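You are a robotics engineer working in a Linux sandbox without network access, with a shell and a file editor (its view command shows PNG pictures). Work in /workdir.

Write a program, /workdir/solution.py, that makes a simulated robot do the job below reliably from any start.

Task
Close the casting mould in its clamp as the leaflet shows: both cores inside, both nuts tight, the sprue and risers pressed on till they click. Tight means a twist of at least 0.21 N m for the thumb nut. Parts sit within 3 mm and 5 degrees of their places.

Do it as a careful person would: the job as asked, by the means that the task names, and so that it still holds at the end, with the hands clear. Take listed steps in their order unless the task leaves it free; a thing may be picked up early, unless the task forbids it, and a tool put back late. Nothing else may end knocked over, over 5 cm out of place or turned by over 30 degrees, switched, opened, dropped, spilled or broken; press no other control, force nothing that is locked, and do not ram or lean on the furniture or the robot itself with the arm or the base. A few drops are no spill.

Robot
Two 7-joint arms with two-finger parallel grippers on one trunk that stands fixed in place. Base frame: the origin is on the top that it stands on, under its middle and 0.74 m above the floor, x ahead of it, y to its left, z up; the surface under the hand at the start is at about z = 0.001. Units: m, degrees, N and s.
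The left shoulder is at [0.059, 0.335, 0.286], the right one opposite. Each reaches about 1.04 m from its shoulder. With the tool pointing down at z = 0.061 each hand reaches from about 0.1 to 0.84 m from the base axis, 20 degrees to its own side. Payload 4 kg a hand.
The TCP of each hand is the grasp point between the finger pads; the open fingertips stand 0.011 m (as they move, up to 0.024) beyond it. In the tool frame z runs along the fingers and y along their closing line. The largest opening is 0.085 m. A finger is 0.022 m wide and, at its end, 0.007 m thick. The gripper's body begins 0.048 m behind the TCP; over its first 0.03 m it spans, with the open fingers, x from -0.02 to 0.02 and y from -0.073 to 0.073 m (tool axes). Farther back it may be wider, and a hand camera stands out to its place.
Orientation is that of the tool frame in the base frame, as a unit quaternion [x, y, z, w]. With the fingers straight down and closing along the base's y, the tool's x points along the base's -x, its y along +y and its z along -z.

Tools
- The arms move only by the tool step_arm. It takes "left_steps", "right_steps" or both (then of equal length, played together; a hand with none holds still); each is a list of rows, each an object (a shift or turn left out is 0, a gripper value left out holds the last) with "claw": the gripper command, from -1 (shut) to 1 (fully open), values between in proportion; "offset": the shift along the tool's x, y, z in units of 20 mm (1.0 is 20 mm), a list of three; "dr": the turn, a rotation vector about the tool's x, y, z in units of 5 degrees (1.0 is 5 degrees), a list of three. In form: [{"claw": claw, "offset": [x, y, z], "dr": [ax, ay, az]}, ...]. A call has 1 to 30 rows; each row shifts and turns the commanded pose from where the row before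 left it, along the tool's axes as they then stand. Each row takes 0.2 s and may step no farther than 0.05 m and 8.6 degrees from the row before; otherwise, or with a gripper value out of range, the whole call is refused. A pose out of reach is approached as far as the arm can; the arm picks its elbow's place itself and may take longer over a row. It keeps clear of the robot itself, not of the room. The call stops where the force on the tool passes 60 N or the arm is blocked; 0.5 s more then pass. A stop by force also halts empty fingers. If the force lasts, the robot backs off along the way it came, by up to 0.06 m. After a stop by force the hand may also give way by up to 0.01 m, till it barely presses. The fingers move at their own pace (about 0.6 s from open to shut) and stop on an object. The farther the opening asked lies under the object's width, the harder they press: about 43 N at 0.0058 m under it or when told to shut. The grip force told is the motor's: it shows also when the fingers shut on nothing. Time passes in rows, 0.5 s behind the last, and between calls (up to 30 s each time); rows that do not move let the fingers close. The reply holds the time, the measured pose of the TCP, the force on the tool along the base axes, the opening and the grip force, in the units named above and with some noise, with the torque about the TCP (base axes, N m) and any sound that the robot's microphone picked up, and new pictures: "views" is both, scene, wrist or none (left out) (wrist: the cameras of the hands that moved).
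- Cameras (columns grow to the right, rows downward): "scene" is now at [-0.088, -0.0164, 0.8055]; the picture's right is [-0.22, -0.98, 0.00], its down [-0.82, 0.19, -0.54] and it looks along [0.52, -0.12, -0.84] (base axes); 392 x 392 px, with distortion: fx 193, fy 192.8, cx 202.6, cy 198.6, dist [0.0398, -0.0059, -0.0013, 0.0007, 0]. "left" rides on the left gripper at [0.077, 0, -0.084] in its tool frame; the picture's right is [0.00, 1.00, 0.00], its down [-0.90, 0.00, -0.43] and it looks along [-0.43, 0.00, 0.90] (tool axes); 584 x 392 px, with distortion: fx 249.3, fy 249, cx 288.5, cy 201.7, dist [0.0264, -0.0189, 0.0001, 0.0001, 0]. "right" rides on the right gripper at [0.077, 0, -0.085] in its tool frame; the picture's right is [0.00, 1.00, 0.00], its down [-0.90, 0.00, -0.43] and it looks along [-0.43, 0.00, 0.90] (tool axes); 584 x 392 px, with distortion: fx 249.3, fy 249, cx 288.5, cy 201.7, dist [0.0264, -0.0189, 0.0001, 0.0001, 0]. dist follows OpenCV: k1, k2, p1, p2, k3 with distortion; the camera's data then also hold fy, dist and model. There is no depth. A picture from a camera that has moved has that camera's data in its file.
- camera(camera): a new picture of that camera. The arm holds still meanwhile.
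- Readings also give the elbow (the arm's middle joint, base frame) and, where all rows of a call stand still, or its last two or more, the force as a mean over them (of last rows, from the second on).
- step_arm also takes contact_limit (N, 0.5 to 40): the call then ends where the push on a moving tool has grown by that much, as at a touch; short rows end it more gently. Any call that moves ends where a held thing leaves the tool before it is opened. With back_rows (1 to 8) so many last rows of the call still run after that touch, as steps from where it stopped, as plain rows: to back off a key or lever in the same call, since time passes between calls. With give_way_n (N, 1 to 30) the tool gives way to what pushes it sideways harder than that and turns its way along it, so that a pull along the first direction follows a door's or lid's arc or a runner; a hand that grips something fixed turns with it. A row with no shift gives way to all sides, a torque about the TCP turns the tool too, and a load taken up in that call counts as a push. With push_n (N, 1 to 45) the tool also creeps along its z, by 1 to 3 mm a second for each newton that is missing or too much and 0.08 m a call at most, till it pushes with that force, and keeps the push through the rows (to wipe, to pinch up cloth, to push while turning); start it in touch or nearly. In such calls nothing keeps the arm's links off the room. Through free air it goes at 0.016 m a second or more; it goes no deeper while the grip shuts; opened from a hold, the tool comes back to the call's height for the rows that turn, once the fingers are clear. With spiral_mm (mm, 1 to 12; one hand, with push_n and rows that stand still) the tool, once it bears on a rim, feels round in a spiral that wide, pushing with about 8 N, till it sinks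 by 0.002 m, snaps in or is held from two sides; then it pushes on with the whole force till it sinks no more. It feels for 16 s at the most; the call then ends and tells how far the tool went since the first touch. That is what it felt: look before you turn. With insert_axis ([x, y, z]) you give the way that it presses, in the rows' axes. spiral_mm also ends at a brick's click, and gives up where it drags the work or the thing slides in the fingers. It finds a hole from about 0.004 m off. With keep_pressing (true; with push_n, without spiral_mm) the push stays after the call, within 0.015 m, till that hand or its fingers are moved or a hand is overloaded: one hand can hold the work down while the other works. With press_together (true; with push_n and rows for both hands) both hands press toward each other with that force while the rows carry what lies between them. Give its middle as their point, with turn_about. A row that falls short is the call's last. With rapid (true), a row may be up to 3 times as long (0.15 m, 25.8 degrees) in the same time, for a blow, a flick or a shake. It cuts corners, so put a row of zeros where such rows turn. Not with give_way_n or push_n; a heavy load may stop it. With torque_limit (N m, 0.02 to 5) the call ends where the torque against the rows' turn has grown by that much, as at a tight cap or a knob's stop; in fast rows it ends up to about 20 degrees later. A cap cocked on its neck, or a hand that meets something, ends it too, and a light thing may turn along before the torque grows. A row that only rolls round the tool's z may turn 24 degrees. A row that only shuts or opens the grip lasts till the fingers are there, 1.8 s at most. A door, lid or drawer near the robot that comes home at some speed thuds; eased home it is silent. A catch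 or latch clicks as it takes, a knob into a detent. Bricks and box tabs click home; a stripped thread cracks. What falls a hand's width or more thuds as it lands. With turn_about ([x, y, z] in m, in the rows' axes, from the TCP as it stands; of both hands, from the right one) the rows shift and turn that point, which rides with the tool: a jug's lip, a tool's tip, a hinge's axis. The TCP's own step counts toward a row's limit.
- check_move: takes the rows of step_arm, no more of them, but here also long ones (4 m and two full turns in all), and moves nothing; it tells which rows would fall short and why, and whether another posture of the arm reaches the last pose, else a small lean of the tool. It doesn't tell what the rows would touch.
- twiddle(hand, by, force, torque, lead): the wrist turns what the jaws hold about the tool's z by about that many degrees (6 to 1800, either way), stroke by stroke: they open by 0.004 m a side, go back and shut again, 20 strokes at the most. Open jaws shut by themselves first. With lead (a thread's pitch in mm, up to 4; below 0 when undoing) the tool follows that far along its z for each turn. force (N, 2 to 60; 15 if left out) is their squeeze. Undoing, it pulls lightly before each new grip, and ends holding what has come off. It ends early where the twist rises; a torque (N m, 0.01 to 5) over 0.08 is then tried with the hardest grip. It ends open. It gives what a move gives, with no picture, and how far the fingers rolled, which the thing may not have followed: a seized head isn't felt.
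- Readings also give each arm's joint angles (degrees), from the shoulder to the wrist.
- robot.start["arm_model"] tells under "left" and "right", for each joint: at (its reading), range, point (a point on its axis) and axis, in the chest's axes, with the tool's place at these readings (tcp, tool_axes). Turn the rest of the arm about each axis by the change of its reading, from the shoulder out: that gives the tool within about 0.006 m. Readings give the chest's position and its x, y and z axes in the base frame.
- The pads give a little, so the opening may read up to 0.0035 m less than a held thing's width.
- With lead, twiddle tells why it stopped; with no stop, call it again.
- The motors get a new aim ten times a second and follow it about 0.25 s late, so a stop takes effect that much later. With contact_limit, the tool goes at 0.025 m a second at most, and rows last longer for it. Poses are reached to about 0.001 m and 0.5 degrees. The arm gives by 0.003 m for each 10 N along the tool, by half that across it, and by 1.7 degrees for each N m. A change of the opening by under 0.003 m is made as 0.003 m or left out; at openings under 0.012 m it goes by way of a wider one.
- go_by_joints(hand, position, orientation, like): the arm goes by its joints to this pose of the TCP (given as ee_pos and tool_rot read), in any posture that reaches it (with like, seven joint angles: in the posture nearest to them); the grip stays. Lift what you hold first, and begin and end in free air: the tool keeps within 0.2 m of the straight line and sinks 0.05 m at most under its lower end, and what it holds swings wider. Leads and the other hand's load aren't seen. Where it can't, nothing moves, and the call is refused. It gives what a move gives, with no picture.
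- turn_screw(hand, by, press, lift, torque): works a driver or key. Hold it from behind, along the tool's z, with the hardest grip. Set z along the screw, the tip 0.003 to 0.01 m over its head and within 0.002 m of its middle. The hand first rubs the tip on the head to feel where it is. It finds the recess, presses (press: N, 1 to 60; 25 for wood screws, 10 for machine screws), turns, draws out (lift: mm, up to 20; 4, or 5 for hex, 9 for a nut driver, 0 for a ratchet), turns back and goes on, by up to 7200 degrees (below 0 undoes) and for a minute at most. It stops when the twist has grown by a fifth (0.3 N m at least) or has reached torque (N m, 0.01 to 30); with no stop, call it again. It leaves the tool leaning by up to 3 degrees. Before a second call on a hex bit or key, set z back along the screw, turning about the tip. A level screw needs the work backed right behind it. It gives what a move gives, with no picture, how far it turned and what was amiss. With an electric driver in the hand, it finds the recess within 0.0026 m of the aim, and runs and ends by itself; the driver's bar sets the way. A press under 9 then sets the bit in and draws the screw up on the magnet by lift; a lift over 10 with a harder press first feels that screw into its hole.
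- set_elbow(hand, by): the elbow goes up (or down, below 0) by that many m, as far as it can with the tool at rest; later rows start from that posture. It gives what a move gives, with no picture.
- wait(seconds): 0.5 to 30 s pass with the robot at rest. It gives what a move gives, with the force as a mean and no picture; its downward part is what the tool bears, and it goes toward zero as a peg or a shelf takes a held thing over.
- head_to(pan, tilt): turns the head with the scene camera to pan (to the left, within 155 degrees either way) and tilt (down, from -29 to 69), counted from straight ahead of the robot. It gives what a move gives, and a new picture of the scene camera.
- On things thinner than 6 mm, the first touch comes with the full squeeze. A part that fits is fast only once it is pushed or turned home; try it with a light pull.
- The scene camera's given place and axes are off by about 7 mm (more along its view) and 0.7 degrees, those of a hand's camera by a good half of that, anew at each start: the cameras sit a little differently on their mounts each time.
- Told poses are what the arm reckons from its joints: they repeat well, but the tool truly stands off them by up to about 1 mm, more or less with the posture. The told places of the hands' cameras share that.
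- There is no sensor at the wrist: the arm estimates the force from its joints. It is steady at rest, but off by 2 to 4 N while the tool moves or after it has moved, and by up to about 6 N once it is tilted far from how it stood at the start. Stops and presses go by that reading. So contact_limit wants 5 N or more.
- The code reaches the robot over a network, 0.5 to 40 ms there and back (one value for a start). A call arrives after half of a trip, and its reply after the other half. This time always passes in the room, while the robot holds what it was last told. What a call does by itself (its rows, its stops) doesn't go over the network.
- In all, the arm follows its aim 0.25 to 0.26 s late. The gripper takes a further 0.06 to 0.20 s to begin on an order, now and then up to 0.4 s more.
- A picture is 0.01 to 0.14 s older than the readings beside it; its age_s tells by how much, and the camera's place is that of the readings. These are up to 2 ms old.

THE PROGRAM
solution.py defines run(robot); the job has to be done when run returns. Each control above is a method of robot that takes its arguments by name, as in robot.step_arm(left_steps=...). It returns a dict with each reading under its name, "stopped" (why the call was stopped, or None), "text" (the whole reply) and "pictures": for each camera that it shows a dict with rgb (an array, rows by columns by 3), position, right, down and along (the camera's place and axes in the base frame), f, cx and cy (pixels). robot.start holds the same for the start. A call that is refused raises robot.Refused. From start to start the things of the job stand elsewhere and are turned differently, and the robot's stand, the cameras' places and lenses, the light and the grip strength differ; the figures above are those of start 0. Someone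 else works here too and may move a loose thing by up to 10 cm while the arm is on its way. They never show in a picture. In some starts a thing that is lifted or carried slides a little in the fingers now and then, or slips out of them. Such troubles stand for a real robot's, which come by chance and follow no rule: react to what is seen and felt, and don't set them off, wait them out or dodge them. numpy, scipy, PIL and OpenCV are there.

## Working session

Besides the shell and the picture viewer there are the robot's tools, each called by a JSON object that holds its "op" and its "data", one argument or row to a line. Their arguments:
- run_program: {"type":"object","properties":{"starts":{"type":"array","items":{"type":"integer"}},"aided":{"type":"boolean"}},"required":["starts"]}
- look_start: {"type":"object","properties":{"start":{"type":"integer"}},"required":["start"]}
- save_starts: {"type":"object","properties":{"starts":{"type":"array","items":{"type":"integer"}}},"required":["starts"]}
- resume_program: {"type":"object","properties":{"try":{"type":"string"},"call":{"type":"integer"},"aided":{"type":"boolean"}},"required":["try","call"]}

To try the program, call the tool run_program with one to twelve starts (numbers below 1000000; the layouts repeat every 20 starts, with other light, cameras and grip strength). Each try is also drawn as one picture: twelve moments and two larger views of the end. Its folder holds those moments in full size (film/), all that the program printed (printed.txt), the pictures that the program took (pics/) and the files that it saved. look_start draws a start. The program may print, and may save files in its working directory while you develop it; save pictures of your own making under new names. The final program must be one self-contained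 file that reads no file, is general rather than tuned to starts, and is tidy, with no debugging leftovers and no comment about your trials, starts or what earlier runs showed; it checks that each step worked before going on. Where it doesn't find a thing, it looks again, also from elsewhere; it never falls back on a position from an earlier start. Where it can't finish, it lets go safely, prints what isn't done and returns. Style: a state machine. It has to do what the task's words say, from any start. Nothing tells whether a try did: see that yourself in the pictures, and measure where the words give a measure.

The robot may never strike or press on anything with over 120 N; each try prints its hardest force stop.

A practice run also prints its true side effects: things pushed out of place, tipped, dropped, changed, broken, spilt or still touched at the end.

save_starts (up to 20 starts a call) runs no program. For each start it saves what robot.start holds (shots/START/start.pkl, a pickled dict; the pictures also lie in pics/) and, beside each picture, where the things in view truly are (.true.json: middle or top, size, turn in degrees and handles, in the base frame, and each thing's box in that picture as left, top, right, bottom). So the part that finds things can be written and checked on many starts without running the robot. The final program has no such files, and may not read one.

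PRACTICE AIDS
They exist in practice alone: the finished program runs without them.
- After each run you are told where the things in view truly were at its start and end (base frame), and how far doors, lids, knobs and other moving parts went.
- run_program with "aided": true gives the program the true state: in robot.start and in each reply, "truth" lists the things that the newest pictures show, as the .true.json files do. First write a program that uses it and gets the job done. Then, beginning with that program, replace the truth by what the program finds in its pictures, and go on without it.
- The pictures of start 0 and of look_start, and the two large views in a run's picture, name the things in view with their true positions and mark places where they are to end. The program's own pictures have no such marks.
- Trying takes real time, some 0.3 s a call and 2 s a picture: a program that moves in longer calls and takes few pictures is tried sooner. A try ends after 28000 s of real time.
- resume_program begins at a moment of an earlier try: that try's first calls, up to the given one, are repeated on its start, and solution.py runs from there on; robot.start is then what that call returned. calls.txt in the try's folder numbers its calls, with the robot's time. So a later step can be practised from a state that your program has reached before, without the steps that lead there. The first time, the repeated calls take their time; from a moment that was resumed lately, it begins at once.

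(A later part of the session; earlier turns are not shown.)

```bash
cd /workdir && cat dev/s35_find.py
```

```text
# ---------------------------------------------------------------- finding things

# Ranges of log(red / green) and log(blue / green), and the least log(brightness) of a lit face.
COLOURS = {
    "green": [((-0.45, -0.14), (-0.33, -0.05), 3.0)],
    "white": [((-0.08, 0.18), (-0.25, 0.10), 5.05)],
    "blue": [((-0.60, -0.06), (0.06, 0.55), 4.8)],
    "pink": [((0.25, 1.30), (-0.08, 0.35), 4.0)],
    "red": [((0.50, 2.50), (-0.60, 0.00), 3.5)],
    "tan": [((0.12, 0.50), (-0.90, -0.25), 4.3)],
    "yellow": [((0.05, 0.70), (-3.00, -0.55), 2.8)],
    "brass": [((0.05, 0.70), (-3.00, -0.50), 3.5), ((-0.05, 0.15), (-1.00, -0.12), 5.25)],
}
MAT_COLOUR = np.array([78.0, 99.0, 79.0])
CELL = 3 * MM
GAP = 0.02    # between the mat and those of the other kits
REACH = 0.12  # how far round an unclear place a part is looked for
SURE = 0.45  # the support from which a part counts as being there


def white_balance(view, place):
    """Gains for red, green and blue that give the mat round the place its proper colour."""
    points = grid(-0.1, 0.1, -0.15, 0.15, 8 * MM) + [*place[:2], 0]
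    logs = np.log(MAT_COLOUR / view.colours(view.project(points[view.shows(points)])).clip(1))
    casts = logs - logs.mean(1, keepdims=True)
    alike = (np.linalg.norm(casts[:, None] - casts, axis=2) < 0.05) & (np.linalg.norm(casts, axis=1) < 0.3)
    return np.exp(np.median(logs[alike[alike.sum(1).argmax()]], axis=0)) if alike.any() else np.ones(3)


def tint(colours, name, lit=False):
    """How well each colour goes by the name, from 0 to 1; unless lit, it may lie in shade."""
    red, green, blue = np.moveaxis(np.log(colours + 8), -1, 0)
    best = 0
    for reds, blues, brightness in COLOURS[name]:
        dark = (brightness - (0 if lit else 1.1) - (red + green + blue) / 3) / 0.3
        off = [np.maximum(low - ratio, ratio - high) / 0.08
               for ratio, (low, high) in ((red - green, reds), (blue - green, blues))]
        best = np.maximum(best, (1 - np.maximum(dark, np.maximum(*off))).clip(0, 1))
    return best


@dataclass(eq=False)
class Thing:
    """A part at a pose, and how well the pictures bear that out, from 0 to 1."""
    part: Part
    pose: np.ndarray
    score: float = 0.0     # strict: tells the part from other things
    support: float = 0.0   # lenient about shade: tells whether a known part is still there
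    placed: bool = False   # the robot has set it down like this

    @property
    def middle(self):
        return apply(self.pose, [0, 0, self.part.height / 2])

    @property
    def upright(self):
        return lean(self.pose) < 45

    @property
    def lying(self):
        return 45 <= lean(self.pose) < 135

    @property
    def rests(self):
        """Its part's ways to rest, the nearest first, each with the angle by which the thing is off it."""
        ways = [max((rest @ turn for turn in self.part.symmetries), key=lambda way: way[2, :3] @ self.pose[2, :3])
                for rest in self.part.rests]
        return sorted(((way, lean(self.pose @ inv(way))) for way in ways), key=lambda pair: pair[1])

    @property
    def askew(self):
        return self.rests[0][1] > 15

    @property
    def aloft(self):
        return self.altitude > 5 * MM

    @property
    def altitude(self):
        """How far its lowest point is over the table."""
        return float(self.corners[:, 2].min() - TABLE)

    @property
    def corners(self):
        return apply(self.pose, np.vstack(self.part.shape.hulls))

    @property
    def ways_up(self):
        """Itself and, unless both its ends look alike, itself turned over."""
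        over = Thing(self.part, self.pose @ frame(UP * self.part.height, pitch=180))
        return [self] if self.part is CORE else [self, over]


def bodies(things, but=None):
    return [(thing.part.shape, thing.pose) for thing in things if thing is not but]


def resting(part, pose):
    """The pose moved so that the part rests on z = 0 with its middle over the origin."""
    thing = Thing(part, pose)
    return shifted(pose, -np.r_[thing.middle[:2], thing.corners[:, 2].min()])


def all_round(part, rest):
    """The part's poses when it rests that way, at every yaw that looks different."""
    step = np.degrees(5 * MM / np.linalg.norm(np.ptp(part.shape.skin, axis=0)))
    yaws = np.arange(0, 360 if 0 < round(lean(rest)) < 180 else part.period or 1, step)
    return np.array([frame(yaw=yaw) for yaw in yaws]) @ resting(part, rest)


def outline_match(view, part, poses, reach, count=None, covers=None):
    """For each pose, how much of the outline has the part's colour within and another without."""
    samples = part.shape.samples[(part.shape.samples[:, 6:9] != part.shape.samples[:, 9:12]).any(1)]
    if count:
        samples = samples[::len(samples) // count + 1]
    local = inv(view.camera) @ poses
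    turn, shift = local[:, :3, :3], local[:, :3, 3]
    eyes = -np.einsum("nji,nj->ni", turn, shift)
    front_a, front_b = (eyes @ samples[:, k:k + 3].T > (samples[:, k:k + 3] * samples[:, :3]).sum(1) for k in (6, 9))
    which, index = np.nonzero(front_a != front_b)
    points, tangents, outward = samples[index, :3], samples[index, 3:6], samples[index, 6:9] + samples[index, 9:12]
    across = unit(np.cross(tangents, points - eyes[which]))
    across *= reach * np.sign((across * outward).sum(1, keepdims=True))
    inner, outer = (view.pixels(np.einsum("nij,nj->ni", turn[which], points + side * across) + shift[which])
                    for side in (-1, 1))
    within, without = view.colours(inner), view.colours(outer)
    contrast = np.linalg.norm(np.log((within + 8) / (without + 8)), axis=1) / 0.3
    good = tint(within, part.colour) * contrast.clip(0, 1) * (1 - 0.4 * tint(without, part.colour, lit=True))
    shown = view.inside(outer, 0)
    if covers is not None:
        shown &= view.shows(apply(poses[0], points + across), [*covers, (part.shape, poses[0])])
    counted = np.maximum(np.bincount(which, shown, len(poses)), 0.5 * np.bincount(which, minlength=len(poses)))
    return np.bincount(which, good * shown, len(poses)) / counted.clip(1)


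def hole_match(view, part, poses):
    """For each pose, how much darker than their surroundings the uppermost holes are; nan without any."""
    holes = np.array(part.holes) * MM
    spots = holes[:, None] + np.c_[np.vstack([[0, 0], circle(22 * MM, sides=4)]), np.zeros(5)]
    points = np.einsum("nij,hkj->nhki", poses[:, :3, :3], spots) + poses[:, None, None, :3, 3]
    light = np.log(view.colours(view.project(points)).sum(-1) + 24)
    dark = ((light[..., 1:].min(-1) - light[..., 0]) / 0.3).clip(0, 1)
    uppermost = poses[:, 2, 2, None] * np.sign(holes[:, 2] - part.height / 2) > 0.5
    return (dark * uppermost).sum(1) / np.where(uppermost.any(1), uppermost.sum(1), np.nan)


def likeness(views, part, poses, reach, count=None, covers=None):
    """The outline match together with the part's holes, which show even on a ground of its own colour."""
    outline = np.mean([outline_match(view, part, poses, reach, count, covers) for view in views], axis=0)
    if not part.holes:
        return outline
    holes = np.mean([hole_match(view, part, poses) for view in views], axis=0)
    return np.where(np.isnan(holes), 0.9 * outline, outline + np.where(holes > outline, 0.5, 0.25) * (holes - outline))


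def judge(views, thing, support, covers):
    """Score a fitted thing by its edges and colour, in the views that show enough of it."""
    part, strict, lenient = thing.part, [], []
    points = apply(thing.pose, part.shape.skin[::len(part.shape.skin) // 300 + 1])
    points = thing.middle + 0.85 * (points - thing.middle)
    for view in views:
        shown = view.shows(points, covers)
        if shown.mean() > 0.3:
            share = tint(view.colours(view.project(points[shown])), part.colour).mean()
            strict.append(min(1, share / 0.9) * likeness([view], part, thing.pose[None], 2 * MM, covers=covers)[0])
            lenient.append(min(1, share / 0.3))
    if 2 * len(strict) < len(views):
        return replace(thing, score=0.0, support=0.0)
    plain = part is LOWER and not thing.upright  # a plain face fits the part whichever way up it is
    sunk = max(0, -thing.altitude / MM - 1.5)
    return replace(thing, score=float(support * np.mean(strict) * (1 - 0.2 * plain) - 0.1 * sunk),
                   support=float(support * min(lenient)))


def refine(views, thing, spread, covers=(), reaches=(3, 2, 1.5)):
    """Fit the thing; spread is how far it may be off: sideways, in height (mm), in tilt, in yaw."""
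    pivot = frame(thing.middle)
    rest = inv(pivot) @ thing.pose
    side, height, tilt, yaw = spread
    x, support = fit(lambda x: [(view, thing.part.shape, pivot @ nudge(x) @ rest, view.camera) for view in views],
                     [side * MM, side * MM, height * MM, tilt, tilt, yaw], reaches, covers)
    return judge(views, Thing(thing.part, pivot @ nudge(x) @ rest), support, covers)


def grid(x0, x1, y0, y1, step):
    """Points on the table."""
    x, y = np.meshgrid(np.arange(x0, x1, step), np.arange(y0, y1, step), indexing="ij")
    return np.c_[x.ravel(), y.ravel(), np.full(x.size, TABLE)]


def sharpest(views, thing, turns):
    """The thing turned, and then shifted a little, to where its outline fits most sharply."""
    def best(poses):
        return Thing(thing.part, poses[likeness(views, thing.part, np.array(poses), MM).argmax()])

    turned = best([shifted(pose, thing.middle - Thing(thing.part, pose).middle) for pose in turns])
    return best([shifted(turned.pose, [x * MM, y * MM, 0]) for x, y in product(range(-3, 4), repeat=2)])


def search(views, part, places, covers=(), upset=True):
    """The likeliest sightings of the part resting at any of the places; unless upset, upright only."""
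    found = []
    for poses in (all_round(part, rest) for rest in part.rests[:None if upset else 1]):
        rest = Thing(part, poses[0])
        ring = np.c_[circle(0.7 * min(part.width, np.ptp(rest.corners[:, 0])), sides=6), np.full(6, 2 * rest.middle[2])]
        ring[:, 2] -= part.width / 4 * rest.lying
        near = places[np.any([tint(view.colours(view.project(places[:, None] + ring)), part.colour, lit=True).mean(1) > 0.4
                              for view in views], axis=0)]
        tried = np.repeat(poses[None], len(near), 0)
        tried[:, :, :3, 3] += near[:, None]
        tried = tried.reshape(-1, 4, 4)
        for count, keep in ((20, 15000), (100, 2000)):
            if len(tried) > keep:
                batches = np.array_split(tried, len(tried) // 5000 + 1)
                scores = np.concatenate([likeness(views, part, some, 3 * MM, count) for some in batches])
                tried = tried[np.argsort(-scores)[:keep]]
        scores = likeness(views, part, tried, 2.2 * MM) if len(tried) else np.zeros(1)
        for _ in range(5):
            if scores.max() < 0.3:
                break
            best = Thing(part, tried[scores.argmax()])
            thing = refine(views, best, (2, 0.7, 0.3, 5), covers, (4, 2, 1.5))
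            if 0.1 < thing.support < 0.85:
                other = refine(views, sharpest(views, thing, poses), (2, 0.7, 0.3, 5), covers)
                thing = max(thing, other, key=lambda each: each.score)
            found.append(thing)
            middles = tried[:, :3, 3] + tried[:, :3, 2] * part.height / 2
            scores[np.linalg.norm(middles - best.middle, axis=1) < 0.8 * part.width] = 0
    return found


def carve(views, part, corner, size, covers):
    """Which cells of a block have the part's colour in all views that show them, two at least."""
    points = corner + np.moveaxis(np.indices(size), 0, -1) * CELL
    coloured = np.array([tint(view.colours(view.project(points)), part.colour) > 0.5 for view in views])
    filled = coloured.sum(0) >= 2
    shown = np.array([view.shows(points[filled], covers) for view in views])
    filled[filled] = (coloured[:, filled] | ~shown).all(0) & (shown.sum(0) >= 2)
    return filled


def search_anyhow(views, part, place, covers):
    """Sightings of the part near the place, however it is tilted or propped up.

    Random poses within the cells of its colour are bred for how well they fit.
    """
    corner, size = np.r_[place[:2] - REACH, TABLE - CELL], np.array([2 * REACH / CELL, 2 * REACH / CELL, 42], int)
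    filled = carve(views, part, corner, size, covers)
    if not filled.any():
        return []
    body = 0.8 * (part.shape.skin[::len(part.shape.skin) // 30 + 1] - UP * part.height / 2)
    chance, count, most_lean = np.random.default_rng(0), 120000, 135 if part is CORE else 180
    middles = corner + chance.choice(np.argwhere(filled), count) * CELL
    turns = Rotation.from_euler("ZYZ", chance.uniform(0, [360, most_lean, 360], (count, 3)), degrees=True)
    for spread in (1, 1, 0.7, 0.7, 0.5, 0.5, 0.35, 0.25, 0.15):
        poses = np.tile(np.eye(4), (len(middles), 1, 1))
        poses[:, :3, :3] = turns.as_matrix()
        poses[:, :3, 3] = middles - poses[:, :3, 2] * part.height / 2
        cells = np.round((body @ poses[:, :3, :3].transpose(0, 2, 1) + middles[:, None] - corner) / CELL)
        fill = filled[tuple(np.moveaxis(cells.astype(int).clip(0, size - 1), -1, 0))].mean(1)
        fill *= poses[:, 2, 2] >= np.cos(np.radians(most_lean))
        hopeful = np.argsort(-fill)[:30000]
        looks = np.concatenate([likeness(views, part, poses[some], (1 + 2 * spread) * MM, 60)
                                for some in np.array_split(hopeful, 10)])
        ranked, broods = hopeful[np.argsort(-0.2 * fill[hopeful] - looks * np.minimum(3 * fill[hopeful], 1))], []
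        while len(ranked) and len(broods) < 4:
            akin = np.linalg.norm(middles[ranked] - middles[ranked[0]], axis=1) < 0.7 * part.girth
            broods.append(ranked[akin][:40])
            ranked = ranked[~akin]
        parents = np.repeat(np.concatenate(broods), 40)
        noise = chance.normal(0, spread, (len(parents), 6)) * (np.arange(len(parents)) % 40 > 0)[:, None]
        middles = middles[parents] + noise[:, :3] * 3 * MM
        turns = Rotation.from_rotvec(noise[:, 3:] * 4 * MM / np.abs(body).max()) * turns[parents]
    found = [refine(views, thing, (2, 3, 8, 6), covers, (5, 4, 3, 2, 1.5))
             for brood in broods for thing in Thing(part, poses[brood[0]]).ways_up]
    return [replace(thing, pose=squared_up(part, thing.pose)) for thing in found]


def squared_up(part, pose):
    """Of the poses that look alike, the one whose x points down the most."""
    if not part.boxy:
        return frame(pose[:3, 3], heading(pose, 2), lean(pose))
    return min((pose @ turn for turn in part.symmetries), key=lambda each: each[2, 0])


def distinct(things):
    """The things, best first, without those that take up a better one's room."""
    kept = []
    for thing in sorted(things, key=lambda thing: -thing.score):
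        if all(np.linalg.norm((thing.middle - other.middle)[:2]) > (thing.part.girth + other.part.girth) / 2
               for other in kept):
            kept.append(thing)
    return kept


def fit_held(view, part, held, spread, covers, reaches=(3, 2, 1.5)):
    """Fit a held part's pose in the tool frame; spread is in mm and degrees along the tool's axes."""
    def pose(x):
        return slid(held, part, x)

    spread = np.array(spread) * [MM, MM, MM, 1, 1, 1]
    return pose(fit(lambda x: [(view, part.shape, view.tool @ pose(x), view.camera)], spread, reaches, covers)[0])


def slid(held, part, x):
    """A held pose after a shift and a turn between the pads."""
    pads = frame([0, 0, fingertip(part.width) - 6 * MM])
    return pads @ nudge(x) @ inv(pads) @ held


def follow_slide(view, part, held, down, covers):
    """The pose of a held part that may have slid the way down (in the tool frame) or swung."""
    def merit(pose):
        """Mainly the edges that run across the picture tell of a slide."""
        seen = Sighting(view, part.shape, view.tool @ pose, view.camera, covers, 2)
        met = np.minimum(2 * seen.weights, 1) * (np.abs(seen.misses(part.shape, view.tool @ pose, view.camera)) < 1.2)
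        across = seen.normals[:, 1] ** 2 + 0.1
        return met @ across / max(across.sum(), 25)

    depth = fingertip(part.width) - Thing(part, held).corners[:, 2].min()
    step = np.degrees(4 * MM / np.ptp(part.shape.skin, axis=0).max())
    turns = step * np.arange(-int(24 / step), int(24 / step) + 1)
    slides = np.array([np.r_[down * far, 0, turn, 0] for far in np.arange(-3, 19) * MM for turn in turns
                       if far <= 0 or far * down[2] < depth - 1.5 * MM])
    starts = np.array([slid(held, part, x) for x in slides])
    tolls = 4 * np.linalg.norm(slides[:, :3], axis=1) + 0.02 * np.abs(slides[:, 4]) + 0.04 * slides.any(1)
    outlines = 0.4 * outline_match(view, part, view.tool @ starts, 1.5 * MM) - tolls
    tried = np.flatnonzero((slides[:, 4] == 0) | (outlines > np.sort(outlines)[-25]))
    best = max(tried, key=lambda index: outlines[index] + merit(starts[index]))
    if not slides[best].any():
        return fit_held(view, part, held, [0.05, 0.05, 0.5, 0.05, 0.1, 0.05], covers)
    swing = step / 3 if slides[best, 4] else 0.3
    return fit_held(view, part, starts[best], [0.15, 0.1, 0.8, 0.1, swing, 0.1], covers)


def find_mat(view, centre):
    """The edges (near, far, right, left) of the green mat round the centre, in the centre's frame."""
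    step = 4 * MM
    points = grid(-0.3, 0.3, -0.4, 0.4, step)
    green = tint(view.colours(view.project(apply(centre, points * [1, 1, 0]))), "green") > 0.6
    patch = cv2.morphologyEx(green.reshape(len(np.unique(points[:, 0])), -1).astype(np.uint8),
                             cv2.MORPH_OPEN, np.ones((3, 3), np.uint8))
    labels = cv2.connectedComponents(patch)[1].ravel()
    around = labels[(np.linalg.norm(points[:, :2], axis=1) < 0.11) & (labels > 0)]
    if not len(around):
        return None
    inside = points[labels == np.bincount(around).argmax()]
    return np.percentile(inside[:, :2], [0.5, 99.5], axis=0).T.ravel() + np.array([-1, 1, -1, 1]) * step / 2


def fit_mount(views, clamp):
    """From views all round the clamp: the camera's pose on the tool, and the clamp's pose."""
    mount = np.eye(4)

    def moved(x):
        return clamp @ nudge([x[6], x[7], 0, 0, 0, x[8]])

    for shape, reaches in ((PLATE, (32, 24, 18, 12, 8, 5, 3)), (CLAMP.shape, (3, 2, 1.5))):
        x, support = fit(lambda x: [(view, shape, moved(x), view.camera @ mount @ nudge(x)) for view in views],
                         [4 * MM] * 3 + [0.4] * 3 + [5 * MM, 5 * MM, 3], reaches)
        mount, clamp = mount @ nudge(x), moved(x)
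    return views[0].mount @ mount, clamp, support


def seen_again(views, thing, covers):
    """The thing as the last view shows it, together with the earlier ones if they agree."""
    there = refine(views[-1:], thing, (2, 0.5, 0.05, 3), covers, (5, 3, 1.5))
    level, free = (refine(views, there, spread, covers) for spread in ((1, 1, 0.05, 2), (2, 2, 6, 2)))
    best = free if free.support > level.support + 0.1 else level
    return best if best.support > 0.75 * there.support else replace(there, score=0.75 * there.score)


def seen_at(views, thing, covers):
    """The thing as the views show it at or very near its pose."""
    return refine(views, thing, (1.5, 1.5, 1.0, 2), covers, (4, 2, 1.5))


def seen_cocked(views, seated, covers):
    """Sightings of a part that has caught in its seat, leaning one way or another."""
    starts = [seated.pose @ nudge([0, 0, 2 * MM, x, y, 0]) for x, y in circle(24, sides=4)]
    found = [refine(views, Thing(seated.part, pose), (2, 3, 8, 6), covers, (5, 4, 3, 2, 1.5)) for pose in starts]
    return [replace(thing, score=thing.score - 0.08) for thing in found]


def sits(seen, seated):
    """Whether a sighting agrees with a seated part, well within what the job allows."""
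    period = seated.part.period if seated.part.boxy else 1
    return (np.linalg.norm(seen.middle - seated.middle) < 2.3 * MM and lean(seen.pose) < 3.5
            and abs(wrap(heading(seen.pose) - heading(seated.pose), period)) < 4)
```

```bash
cd /workdir && cat dev/s40_terrain.py dev/s50_arm.py
```

```text
# ---------------------------------------------------------------- room to move

class Terrain:
    """How high things stand on the table, in cells of a millimetre."""

    ORIGIN, SIZE = np.array([-0.1, -0.7]), np.array([850, 1400])

    def __init__(self, shapes):
        self.maps = {0: np.full(self.SIZE, TABLE, np.float32)}
        hulls = [apply(pose, hull) for shape, pose in shapes for hull in shape.hulls]
        for hull in sorted(hulls, key=lambda points: points[:, 2].max()):
            corners = np.round((hull[:, :2] - self.ORIGIN) / MM)[:, ::-1].astype(np.int32)
            cv2.fillConvexPoly(self.maps[0], cv2.convexHull(corners), float(hull[:, 2].max()))

    def cells(self, points):
        return tuple(np.round((points[:, :2] - self.ORIGIN) / MM).astype(int).clip(0, self.SIZE - 1).T)

    def heights(self, points, margin=0):
        """The height of all that lies within margin mm beside each point."""
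        if margin not in self.maps:
            disc = cv2.getStructuringElement(cv2.MORPH_ELLIPSE, (2 * margin + 1,) * 2)
            self.maps[margin] = cv2.dilate(self.maps[0], disc)
        return self.maps[margin][self.cells(points)]

    def headroom(self, points, margin):
        return float((points[:, 2] - self.heights(points, margin)).min())

    def space(self, points):
        """How far each point is from anything that stands on the table."""
        bare = (self.maps[0] < TABLE + MM).astype(np.uint8)
        return cv2.distanceTransform(bare, cv2.DIST_L2, 5)[self.cells(points)] * MM

    def tightness(self, tool, opening):
        """A cost for the lack of room round the hand; infinite if it would touch."""
        hand, points = apply(tool, HAND.skin), apply(tool, fingers(opening).skin)
        if self.headroom(hand, 4) < 4 * MM or self.headroom(points, 1) < 0.4 * MM:
            return np.inf
        return 60 * (self.headroom(hand, 8) < 8 * MM) + next(
            cost for margin, cost in ((8, 0), (4, 15), (2, 50), (1, 150)) if self.headroom(points, margin) >= 0.4 * MM)


def block(x0, x1, y0, y1, height):
    """A box on the table, in m."""
    outline = rectangle(x1 - x0, y1 - y0, (x0 + x1) / 2, (y0 + y1) / 2) / MM
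    return Shape(1000).solid(outline, 0, height / MM, edges="")


# ---------------------------------------------------------------- arms

class Trouble(Exception):
    """A step did not go as planned."""


def tool_pose(position, yaw, tilt=0.0):
    """The tool pointing down, its camera toward the robot at yaw 0; tilt raises the camera's side."""
    return frame(position, yaw, tilt) @ DOWN


def tool_yaw(pose):
    return heading(pose, 1) - 90


def slant(tool):
    """How far the tool is from pointing straight down."""
    return 180 - lean(tool)


class Arm:
    """One arm with its gripper and camera."""

    WRIST = np.array([0, 0, -0.31])

    def __init__(self, robot, readings, name):
        self.robot, self.readings, self.name = robot, readings, name
        self.side = 1 if name == "left" else -1
        self.shoulder = np.array(readings["chest position"]) + readings["arm_model"][name]["point"][1]
        self.rest = self.above(self.shoulder + [0.25, 0.22 * self.side, 0.08])
        self.mount = None          # the camera's pose in the tool frame
        self.gains = np.ones(3)    # its white balance
        self.offset = np.zeros(3)  # makes this arm's readings agree with the other's
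        self.clicked = False       # whether a click was heard since this was last cleared

    def read(self, what):
        return self.readings[f"{self.name}_{what}"]

    @property
    def pose(self):
        out = np.eye(4)
        out[:3, :3] = Rotation.from_quat(self.read("tool_rot")).as_matrix()
        out[:3, 3] = self.read("ee_pos") + self.offset
        return out

    def call(self, method, **arguments):
        reply = getattr(self.robot, method)(**arguments)
        self.readings.update(reply)
        self.clicked |= any(sound in str(reply.get("heard")) for sound in ("snap", "click"))
        return reply

    def look(self, mat=None):
        """Take a picture; given a place on the mat, set the white balance by it."""
        shot = self.call("camera", camera=self.name)["pictures"][self.name], self.pose, self.read("opening")
        if mat is not None:
            self.gains = white_balance(View(*shot, self.mount), mat)
        view = View(*shot, self.mount, self.gains)
        self.mount = view.mount
        return view

    def polar(self, pose):
        """The wrist's level distance and bearing from the shoulder, and the twist.

        The twist is the tool's yaw counted from where its camera faces the shoulder,
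        which the last joint cannot pass.
        """
        x, y, _ = apply(pose, self.WRIST) - self.shoulder
        bearing = np.degrees(np.arctan2(y, x))
        return np.array([np.hypot(x, y), bearing, (tool_yaw(pose) - bearing) % 360])

    def above(self, position, twist=180):
        """The tool pointing down at a position with the given twist."""
        return tool_pose(position, self.polar(tool_pose(position, 0))[1] + twist)

    def strain(self, pose):
        """How awkward a pose is for this arm; infinite if it is not to be tried."""
        radius, bearing, twist = self.polar(pose)
        span = np.linalg.norm(apply(pose, self.WRIST) - self.shoulder)
        freedom = 150 - 2 * slant(pose)
        if radius < 0.26 or span > 0.71 or abs(twist - 180) > freedom or abs(bearing) > 90:
            return np.inf
        crossing = max(0, -self.side * bearing - 55)
        return 20 * ((twist - 180) / freedom) ** 2 + 30 * ((radius - 0.46) / 0.22) ** 4 + 1.5 * crossing

    def detour(self, start, goal):
        """A cost for how far the wrist has to turn."""
        return abs(self.polar(goal)[2] - self.polar(start)[2]) / 12

    def line(self, start, goal, step=0.035):
        """Poses from start to goal: the wrist swings round the shoulder and turns the way it can."""
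        first, last = self.polar(start), self.polar(goal)
        a, b = frame(yaw=-first[1:].sum()) @ start, frame(yaw=-last[1:].sum()) @ goal
        tilt, change = turn_between(a, b), last - first
        length = np.linalg.norm(goal[:3, 3] - start[:3, 3]) * 1.15
        count = int(max(length / step, (abs(change[1:].sum()) + np.linalg.norm(tilt)) / 8, abs(change[1]) / 4)) + 1
        poses = []
        for share in np.arange(1, count + 1) / count:
            radius, bearing, twist = first + share * change
            pose = frame(yaw=bearing + twist) @ a @ nudge(np.r_[0, 0, 0, tilt * share])
            pose[:3, 3] = self.shoulder + apply(frame(yaw=bearing), [radius, 0, 0]) - pose[:3, :3] @ self.WRIST
            pose[2, 3] = start[2, 3] + share * (goal[2, 3] - start[2, 3])
            poses.append(pose)
        return poses

    def rows(self, poses):
        """The rows that lead from the first pose through the others."""
        return [{"offset": (apply(inv(a), b[:3, 3]) / 0.02).tolist(), "dr": (turn_between(a, b) / 5).tolist()}
                for a, b in zip(poses, poses[1:])]

    def path(self, goals):
        """Poses from the present one through the goals, pausing at each so that no corner is cut."""
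        poses = [self.pose]
        for goal in goals:
            if np.abs(goal - poses[-1]).max() > 1e-4:
                poses += self.line(poses[-1], goal) + [goal]
        return poses

    def can_move(self, goals):
        poses = self.path(goals)
        coarse = poses[:-1:max(3, len(poses) // 28 + 1)] + poses[-1:]
        reply = self.robot.check_move(**{f"{self.name}_steps": self.rows(coarse)})
        return "fall short" not in reply["text"]

    def play(self, rows, **options):
        for first in range(0, len(rows), 30):
            reply = self.call("step_arm", **{f"{self.name}_steps": rows[first:first + 30]}, **options)
            if reply["stopped"]:
                break
        return reply

    def move(self, goals, tolerance=0.006):
        reply = self.play(self.rows(self.path(goals)) or [{}])
        points = [[0, 0, 0], [0.1, 0, -0.06]]
        short = np.linalg.norm(apply(self.pose, points) - apply(goals[-1], points), axis=1).max()
        if reply["stopped"] or short > tolerance:
            raise Trouble(f"the {self.name} arm fell short of its goal ({reply['stopped']})")

    def lift(self, height, step=0.015, **options):
        """Go straight up, or down if the height is below zero."""
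        count = int(abs(height) / step) + 1
        row = {"offset": (self.pose[2, :3] * height / count / 0.02).tolist()}
        return self.play([row] * count + [{}], **options)

    def settle(self, goal, point=(0, 0, 0), tolerance=0.25 * MM, tries=4):
        """Bring a point of the tool to its goal; tiny steps only take effect as part of a hop."""
        for _ in range(tries):
            pose = self.pose
            error, turn = apply(goal, point) - apply(pose, point), turn_between(pose, goal)
            if np.linalg.norm(error[:2]) < tolerance and abs(error[2]) < 0.8 * MM and np.linalg.norm(turn) < 0.45:
                return
            aim = goal
            if np.linalg.norm(error) < 1.2 * MM and np.linalg.norm(turn) < 0.7:
                aim = pose @ nudge(0.7 * np.r_[apply(inv(pose), goal[:3, 3]), turn])
            hop = UP * 3 * MM
            poses = [pose, shifted(pose, hop), *self.line(shifted(pose, hop), shifted(aim, hop), 0.01)]
            self.play(self.rows(poses + [shifted(aim, hop / 2), aim]))

    def grip(self, opening):
        """Drive the jaws to an opening; 0 shuts them with the full squeeze."""
        self.play([{"claw": float(np.clip(opening / 0.0425 - 1, -1, 1))}])

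    def go_home(self):
        """Go to the resting place in the posture that all other moves begin from."""
        if self.pose[2, 3] < self.rest[2, 3] - 0.02:
            self.lift(self.rest[2, 3] - self.pose[2, 3], 0.035)
        self.call("go_by_joints", hand=self.name, position=self.rest[:3, 3].tolist(),
                  orientation=Rotation.from_matrix(self.rest[:3, :3]).as_quat().tolist(),
                  like=[41, 5, 0, 100, 0, 75, 0])
```

```bash
cd /workdir && cat dev/s60_plan.py
```

```text
# ---------------------------------------------------------------- planning

@dataclass
class Move:
    """One way to take a thing and put it somewhere."""
    grasp: np.ndarray       # the tool in the part's frame
    width: float            # of the part between the jaws
    cost: float = 0
    opening: float = 0      # of the jaws before they close
    arm: Arm = None
    goal: np.ndarray = None
    into_seat: bool = False


def asides(part):
    """How far a grasp may lie off the part's middle, each with its cost."""
    near, far = (16 * MM, 28 * MM) if part.period == 180 else (3 * MM, 6 * MM)
    return [(0, 0), (near, 20), (-near, 20), (far, 50), (-far, 50)]


def axial_grasps(part):
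    """Grasps along an upright part's axis; they cost more when off centre or shallow."""
    top = UP * (part.tips + fingertip(part.width))
    return [Move(tool_pose(top + UP * higher, turn) @ frame([aside, 0, 0]), part.width, cost + 13 * higher / MM)
            for turn in np.arange(0, 360, part.period or 15) for aside, cost in asides(part)
            for higher in (0, 3.5 * MM)]


def awkward(tool):
    """A cost for how far the tool leans."""
    return slant(tool) / 2 + slant(tool) ** 2 / 40


def opposed(x, y):
    """Whether the outermost of these points along the closing line face each other between the pads."""
    first, last = (x[(out > out.max() - 0.3 * MM) & (np.abs(x) < 9 * MM)] for out in (y, -y))
    return (np.abs(first[:, None] - last) < 0.27 * np.ptp(y)).any()


def pinch(thing, tips, cost):
    """The grasp with the fingertips at that pose, but centred across the thing; None if it would not hold."""
    part, held = thing.part, inv(tips) @ thing.pose
    x, y, z = apply(held, part.shape.skin).T
    within = (np.abs(x) < 11 * MM) & (z < 2 * MM)
    deep = within & (z < -4 * MM)
    if not deep.any() or np.ptp(y[deep]) < 0.8 * min(part.width, np.ptp(y)) or np.ptp(y[within]) > 0.081:
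        return None
    width, line = np.ptp(y[within]), np.abs(held[1, :3])
    across = line[:2].max() if part.boxy else np.hypot(*line[:2])
    skew = np.degrees(np.arccos(min(1, max(across, line[2]))))
    if skew > 10 and not opposed(x, y):
        return None
    tool = tips @ frame([0, y[within].min() + width / 2, -fingertip(width)])
    return Move(inv(thing.pose) @ tool, width, cost + min(5 * skew, 50) + 25 * (abs(width - part.width) > 2 * MM))


def closing_lines(thing):
    """The yaws and rolls of the lines along which the jaws may close on the thing."""
    yaw = heading(thing.pose, 2) if thing.lying else tool_yaw(thing.pose)
    lines = [(yaw + turn, 0) for turn in range(0, 360, 15 if thing.lying else 90 if thing.part.boxy else 30)]
    if thing.part.boxy:
        axes = np.vstack([thing.pose[:3, :3].T, -thing.pose[:3, :3].T])
        lines += [np.degrees([np.arctan2(-x, y), np.arcsin(z)]) for x, y, z in axes if 0.03 < abs(z) < 0.65]
    elif thing.lying:
        lines += [(yaw + turn, roll) for turn in (0, 180) for roll in (15, -15)]
    return lines


def any_grasps(thing):
    """Grasps from above or aslant, across the thing, end to end or corner to corner, however it rests."""
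    part, skin, grasps = thing.part, apply(thing.pose, thing.part.shape.skin), []
    waist, low, high = apply(thing.pose, UP * 0.63 * part.height), skin[:, 2].min(), skin[:, 2].max()
    for (yaw, roll), tilt in product(closing_lines(thing), (0, 20, -20, 35, -35)):
        turn = frame(yaw=yaw, roll=roll) @ frame(pitch=tilt) @ DOWN
        sunk = np.abs(turn[2, :2]) @ [11 * MM, min(part.width, np.ptp(skin @ turn[:3, 1])) / 2 + 8 * MM]
        middle = shifted(turn, [*waist[:2], max(low + 1.8 * MM + sunk, high - 20 * MM)])
        ends = [(10 * MM, 80), (-10 * MM, 80)] if thing.lying and abs(turn[:3, 1] @ thing.pose[:3, 2]) < 0.1 else []
        for higher, (aside, cost) in product((0, 5, 10), asides(part) + ends):
            tips = shifted(middle, UP * higher * MM) @ frame([aside, 0, 0])
            grasps.append(pinch(thing, tips, cost + 4 * higher + awkward(tips) + 2 * abs(roll) * (not part.boxy)))
    return [grasp for grasp in grasps if grasp]


def spigot_grasps(thing):
    """Grasps of the bar by its middle spigot, for when there is no room beside it."""
    top = UP * (BAR.height + 1.5 * MM + fingertip(SPIGOT))
    return [Move(tool_pose(top, turn), SPIGOT, 150) for turn in range(0, 360, 90) if thing.part is BAR and thing.upright]


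def turning_grasps(thing, yaw):
    """Grasps that lean toward the yaw, for bringing that end of the thing up by a right angle."""
    level, grasps = frame([*thing.middle[:2], 0], yaw), []
    points = apply(inv(level), thing.corners)
    low, size = points.min(0), np.ptp(points, axis=0)
    for tilt in (45, 50, 40, 55, 35):
        before, after = 2.2 * MM + 11 * MM * np.sin(np.radians([tilt, 90 - tilt]))
        tips = low + [max(0.55 * size[0], after + MM), size[1] / 2, max(size[2] / 2 - 5 * MM, before)]
        grasps.append(pinch(thing, level @ tool_pose(tips, 0, tilt), 2 * abs(tilt - 45)))
    return [grasp for grasp in grasps if grasp]


def quarter_turns(thing):
    """The ways to turn a thing a right angle nearer to upright: each as its grasps and how it then rests."""
    yaws = heading(thing.pose) + np.arange(0, 360, 90 if thing.part.boxy else 30)
    for yaw in [heading(thing.pose, 2)] if thing.lying else yaws:
        rest, off = Thing(thing.part, frame(pitch=-90) @ frame(yaw=-yaw) @ thing.pose).rests[0]
        grasps = turning_grasps(thing, yaw) if off < 20 else []
        if grasps:
            yield grasps, rest


def cheapest(moves, surcharge, count):
    """So many of the moves, once a surcharge that is slow to work out has been added to their costs."""
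    kept = []
    for move in sorted(moves, key=lambda move: move.cost):
        if move.cost == np.inf or len(kept) == count and move.cost > kept[-1].cost:
            break
        move.cost += surcharge(move)
        if move.cost < np.inf:
            kept = sorted(kept + [move], key=lambda move: move.cost)[:count]
    return kept


class Bench:
    """What is known of the table: the mat, the parts that are built up and the loose ones."""

    def __init__(self, arms, clamp, edges):
        self.arms = arms
        self.centre = Bench.square(clamp)
        self.near, self.far, self.right, self.left = self.edges = edges
        self.built = [Thing(CLAMP, clamp)]
        self.loose = []
        self.update()

    @staticmethod
    def square(clamp):
        """A frame at the clamp whose x points away from the robot."""
        return frame(clamp[:3, 3], wrap(heading(clamp), 90))

    def update(self, but=None):
        """Map the room that the hands have, leaving out the thing that is to be taken."""
        leaflet = [block(self.far + 0.005 * k, self.far + 0.2, -1, 1, 0.01 * (k + 1)) for k in range(27)]
        other_kits = [block(self.near, self.far, self.left + GAP, 1, 0.08),
                      block(self.near, self.far, -1, self.right - GAP, 0.08)]
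        column = Shape(1000).solid(circle(110), 0, 300, edges="")
        here = bodies(self.built + self.loose, but) + [(shape, self.centre) for shape in leaflet]
        beside = [(shape, self.centre) for shape in other_kits]
        robot = [(column, frame(foot * [1, 1, 0])) for foot in (0 * UP, *(arm.shoulder for arm in self.arms))]
        self.known, self.wary, self.passed_over = Terrain(here + robot), Terrain(here + beside + robot), Terrain(here + beside)

    def beyond_mat(self, points):
        """How far the points go over the mat's sides, toward the other kits."""
        y = apply(inv(self.centre), points)[..., 1]
        return np.maximum(y - self.left, self.right - y).clip(0)

    def places(self, points):
        """The points raised onto the flat parts that are built up there."""
        flat = Shape()
        flat.hulls = [apply(thing.pose, hull) for thing in self.built for hull in thing.part.shape.hulls
                      if np.ptp(hull[:, 0]) > 0.05]
        return np.c_[points[:, :2], Terrain([(flat, np.eye(4))]).heights(points)]

    def zones(self, margin):
        """Places on the table, on the mould and among the other kits, to be searched apart."""
        places = self.places(self.area(margin, CELL))
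        zone = (places[:, 2] > TABLE + MM) + 2 * (self.beyond_mat(places) > GAP)
        return [places[zone == each] for each in np.unique(zone)]

    def unlikely(self, thing):
        """How much less a sighting counts for lying off the mat, on the mould or within it."""
        skin = apply(thing.pose, thing.part.shape.skin)
        within = np.any([shape.holds(apply(inv(pose), skin)) for shape, pose in bodies(self.built)], axis=0)
        return 4 * self.beyond_mat(thing.middle) + 0.25 * thing.aloft + 2 * within.mean()

    def confirm(self, view, seen):
        """Sightings of the part that was seen there which one close view leaves in no doubt."""
        places, covers = self.places(grid(-0.03, 0.03, -0.03, 0.03, 2 * MM) + seen.middle), bodies(self.built)
        found = [thing for part in ((NUT, SPRUE) if seen.part in (NUT, SPRUE) else (seen.part,))
                 for thing in search([view], part, places, covers)]
        same = refine([view], seen, (3, 0.7, 0.3, 8), covers, (8, 4, 2, 1.5))
        trust = max(1.1 * same.score, 0.9 * same.support * seen.placed)
        found = distinct(found + [replace(same, score=trust, placed=seen.placed)])
        return [thing for thing in found if thing.part is seen.part and thing.score - self.unlikely(thing) > 0.5
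                and self.beyond_mat(thing.middle) < GAP]

    def locate(self, views, part, place):
        """All sightings, in several views, of a stray part near the place; a tilted one counts for less."""
        covers = bodies(self.built + self.loose)
        found = search(views, part, self.places(grid(-REACH, REACH, -REACH, REACH, CELL) + [*place[:2], 0]), covers)
        found += [replace(thing, score=thing.score - 0.08) for thing in search_anyhow(views, part, place, covers)]
        return [replace(thing, score=thing.score - min(8 * self.beyond_mat(thing.middle), 0.3)) for thing in found]

    def area(self, margin, step):
        """Points on the mat and so far round it, but not on the leaflet."""
        points = grid(self.near - margin, min(self.far, self.far + margin), self.right - margin, self.left + margin, step)
        return apply(self.centre, points * [1, 1, 0])

    def raised(self, pose, opening, load=None):
        """The pose, lifted as far as it takes to keep the hand and its load well clear."""
        points = np.vstack([fingers(opening).skin, HAND.skin] + ([] if load is None else [load]))
        return shifted(pose, UP * max(0, 0.012 - self.passed_over.headroom(apply(pose, points), 10)))

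    def route(self, arm, start, goal, opening, load=None):
        """The lowest clear way from start to goal: up, across and down."""
        level = 0.0
        for pose in [start, *arm.line(start, goal, 0.012)]:
            height = self.raised(pose, opening, load)[2, 3]
            level = max(level, height if height > pose[2, 3] else 0)
        return [shifted(pose, UP * max(0, level - pose[2, 3])) for pose in (start, goal)] + [goal]

    def vantages(self, arm, thing, twist):
        """Poses for a close look at the thing: best where nothing hides it and near the twist."""
        def cost(pose):
            eye = (pose @ arm.mount)[:3, 3]
            hidden = [shape.hides(apply(inv(at), thing.corners), apply(inv(at), eye))
                      for shape, at in bodies(self.built + self.loose, thing)]
            return (arm.strain(pose) + abs(wrap(arm.polar(pose)[2] - twist)) / 3
                    + 200 * np.any(hidden, axis=0).mean() + 500 * pose[2, 3])

        poses = [arm.above(thing.middle + UP * 0.07, each) @ frame([-0.045, 0, 0]) for each in range(45, 316, 30)]
        return sorted((self.raised(pose, WIDE) for pose in poses), key=cost)

    def tightness(self, tool, opening):
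        if slant(tool) > 20:
            return self.wary.tightness(tool, opening)
        tips = apply(tool, np.vstack(fingers(opening).hulls[::2]))
        return self.known.tightness(tool, opening) + self.beyond_mat(tips).max() / MM

    def free_poses(self, thing, rest):
        """The thing resting that way on bare spots of the mat; those that are far or cramped cost more."""
        spots, skin, poses = self.area(-0.03, 0.025), thing.part.shape.skin, []
        room = self.known.space(spots)
        lack = (min(0.03 + np.ptp(skin, axis=0).max() / 2, room.max() - 5 * MM) - room).clip(0) / MM
        costs = 100 * np.linalg.norm(spots - thing.middle, axis=1) + 20 * (lack > 0) + 3 * lack
        for yaw in range(0, 360, 30):
            turn = frame(yaw=yaw) @ resting(thing.part, rest)
            poses += [(shifted(turn, spot), cost) for spot, cost in zip(spots[lack < 25], costs[lack < 25])
                      if self.wary.heights(apply(turn, skin) + spot, 8).max() < TABLE + MM]
        return poses

    def handy_poses(self, thing, rest, active):
        """The best free poses for taking the thing up again, resting that way, for its next move."""
        poses = self.free_poses(thing, rest)
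        if poses and not Thing(thing.part, rest).upright:
            move = min((grasps[0] for grasps, _ in quarter_turns(Thing(thing.part, poses[0][0]))),
                       key=lambda move: move.cost)
            poses = [(pose, cost + min(3 * arm.strain(pose @ move.grasp) + 30 * (arm is not active) for arm in self.arms))
                     for pose, cost in poses]
            poses = [(pose, cost + self.wary.tightness(pose @ move.grasp, min(move.width + 24 * MM, WIDE)))
                     for pose, cost in poses if cost < np.inf]
        return sorted((pair for pair in poses if pair[1] < np.inf), key=lambda pair: pair[1])[:360]

    def best_moves(self, arm, thing, grasps, goals):
        """The few cheapest moves with room for the hand among the grasps and goals."""
        def at_thing(move):
            tight, move.opening = min((self.tightness(thing.pose @ move.grasp, opening) + extra, opening)
                                      for opening, extra in ((min(move.width + 14 * MM, WIDE), 0),
                                                             (min(move.width + 7 * MM, WIDE), 30)))
            return tight

        def at_goal(move):
            return self.tightness(move.goal @ move.grasp, min(move.width + 9 * MM, WIDE))

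        def effort(start, goal):
            return arm.strain(goal) + arm.detour(start, goal)

        picks = [replace(pick, arm=arm, cost=pick.cost + effort(arm.pose, thing.pose @ pick.grasp)) for pick in grasps]
        picks = cheapest(picks, at_thing, 6000 // max(len(goals), 1) + 1)
        moves = [replace(pick, goal=goal, cost=pick.cost + cost + effort(thing.pose @ pick.grasp, goal @ pick.grasp))
                 for pick in picks for goal, cost in goals]
        return cheapest(moves, at_goal, 5)

    def direct_moves(self, arm, thing, seat):
        """Moves that bring an upright thing into its seat, or turn another one by a right angle."""
        part = thing.part
        if thing.askew:
            return []
        if thing.upright:
            if thing.aloft:
                return []
            moves = self.best_moves(arm, thing, axial_grasps(part), [(seat @ turn, 0) for turn in part.symmetries])
            return [replace(move, into_seat=True) for move in moves]
        return [move for grasps, rest in quarter_turns(thing)
                for move in self.best_moves(arm, thing, grasps, self.free_poses(thing, rest))]

    def handier_moves(self, arm, thing, grasps):
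        """Moves that lay the thing down elsewhere, resting in a way that is near to how it lies."""
        moves = []
        for rest in [rest for number, (rest, off) in enumerate(thing.rests) if off < 65 or number == 0]:
            costed = [replace(pick, cost=pick.cost + 100 + awkward(rest @ pick.grasp)) for pick in grasps]
            moves += self.best_moves(arm, thing, costed, self.handy_poses(thing, rest, arm))
        return moves

    def plan(self, thing, seat, active):
        """Yield moves for the thing, best first; after the easy direct ones, also moves to a handier place."""
        def ranked(moves):
            return sorted(moves, key=lambda move: move.cost + 30 * (move.arm is not active)
                          + thing.askew * lean(move.goal))

        self.update(but=thing)
        moves = [] if seat is None else [move for arm in self.arms for move in self.direct_moves(arm, thing, seat)]
        easy = 220 if thing.placed else 100
        yield from ranked(move for move in moves if move.cost <= easy)
        grasps = any_grasps(thing) + spigot_grasps(thing)
        yield from ranked([move for move in moves if move.cost > easy]
                          + [move for arm in self.arms for move in self.handier_moves(arm, thing, grasps)])

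    def feasible(self, thing, move):
        """Whether the arm can go through the whole move from where it is."""
        arm, pick, load = move.arm, thing.pose @ move.grasp, apply(inv(move.grasp), thing.part.shape.skin)
        return arm.can_move(self.route(arm, arm.pose, pick, move.opening)
                            + self.route(arm, pick, move.goal @ move.grasp, move.width, load))
```

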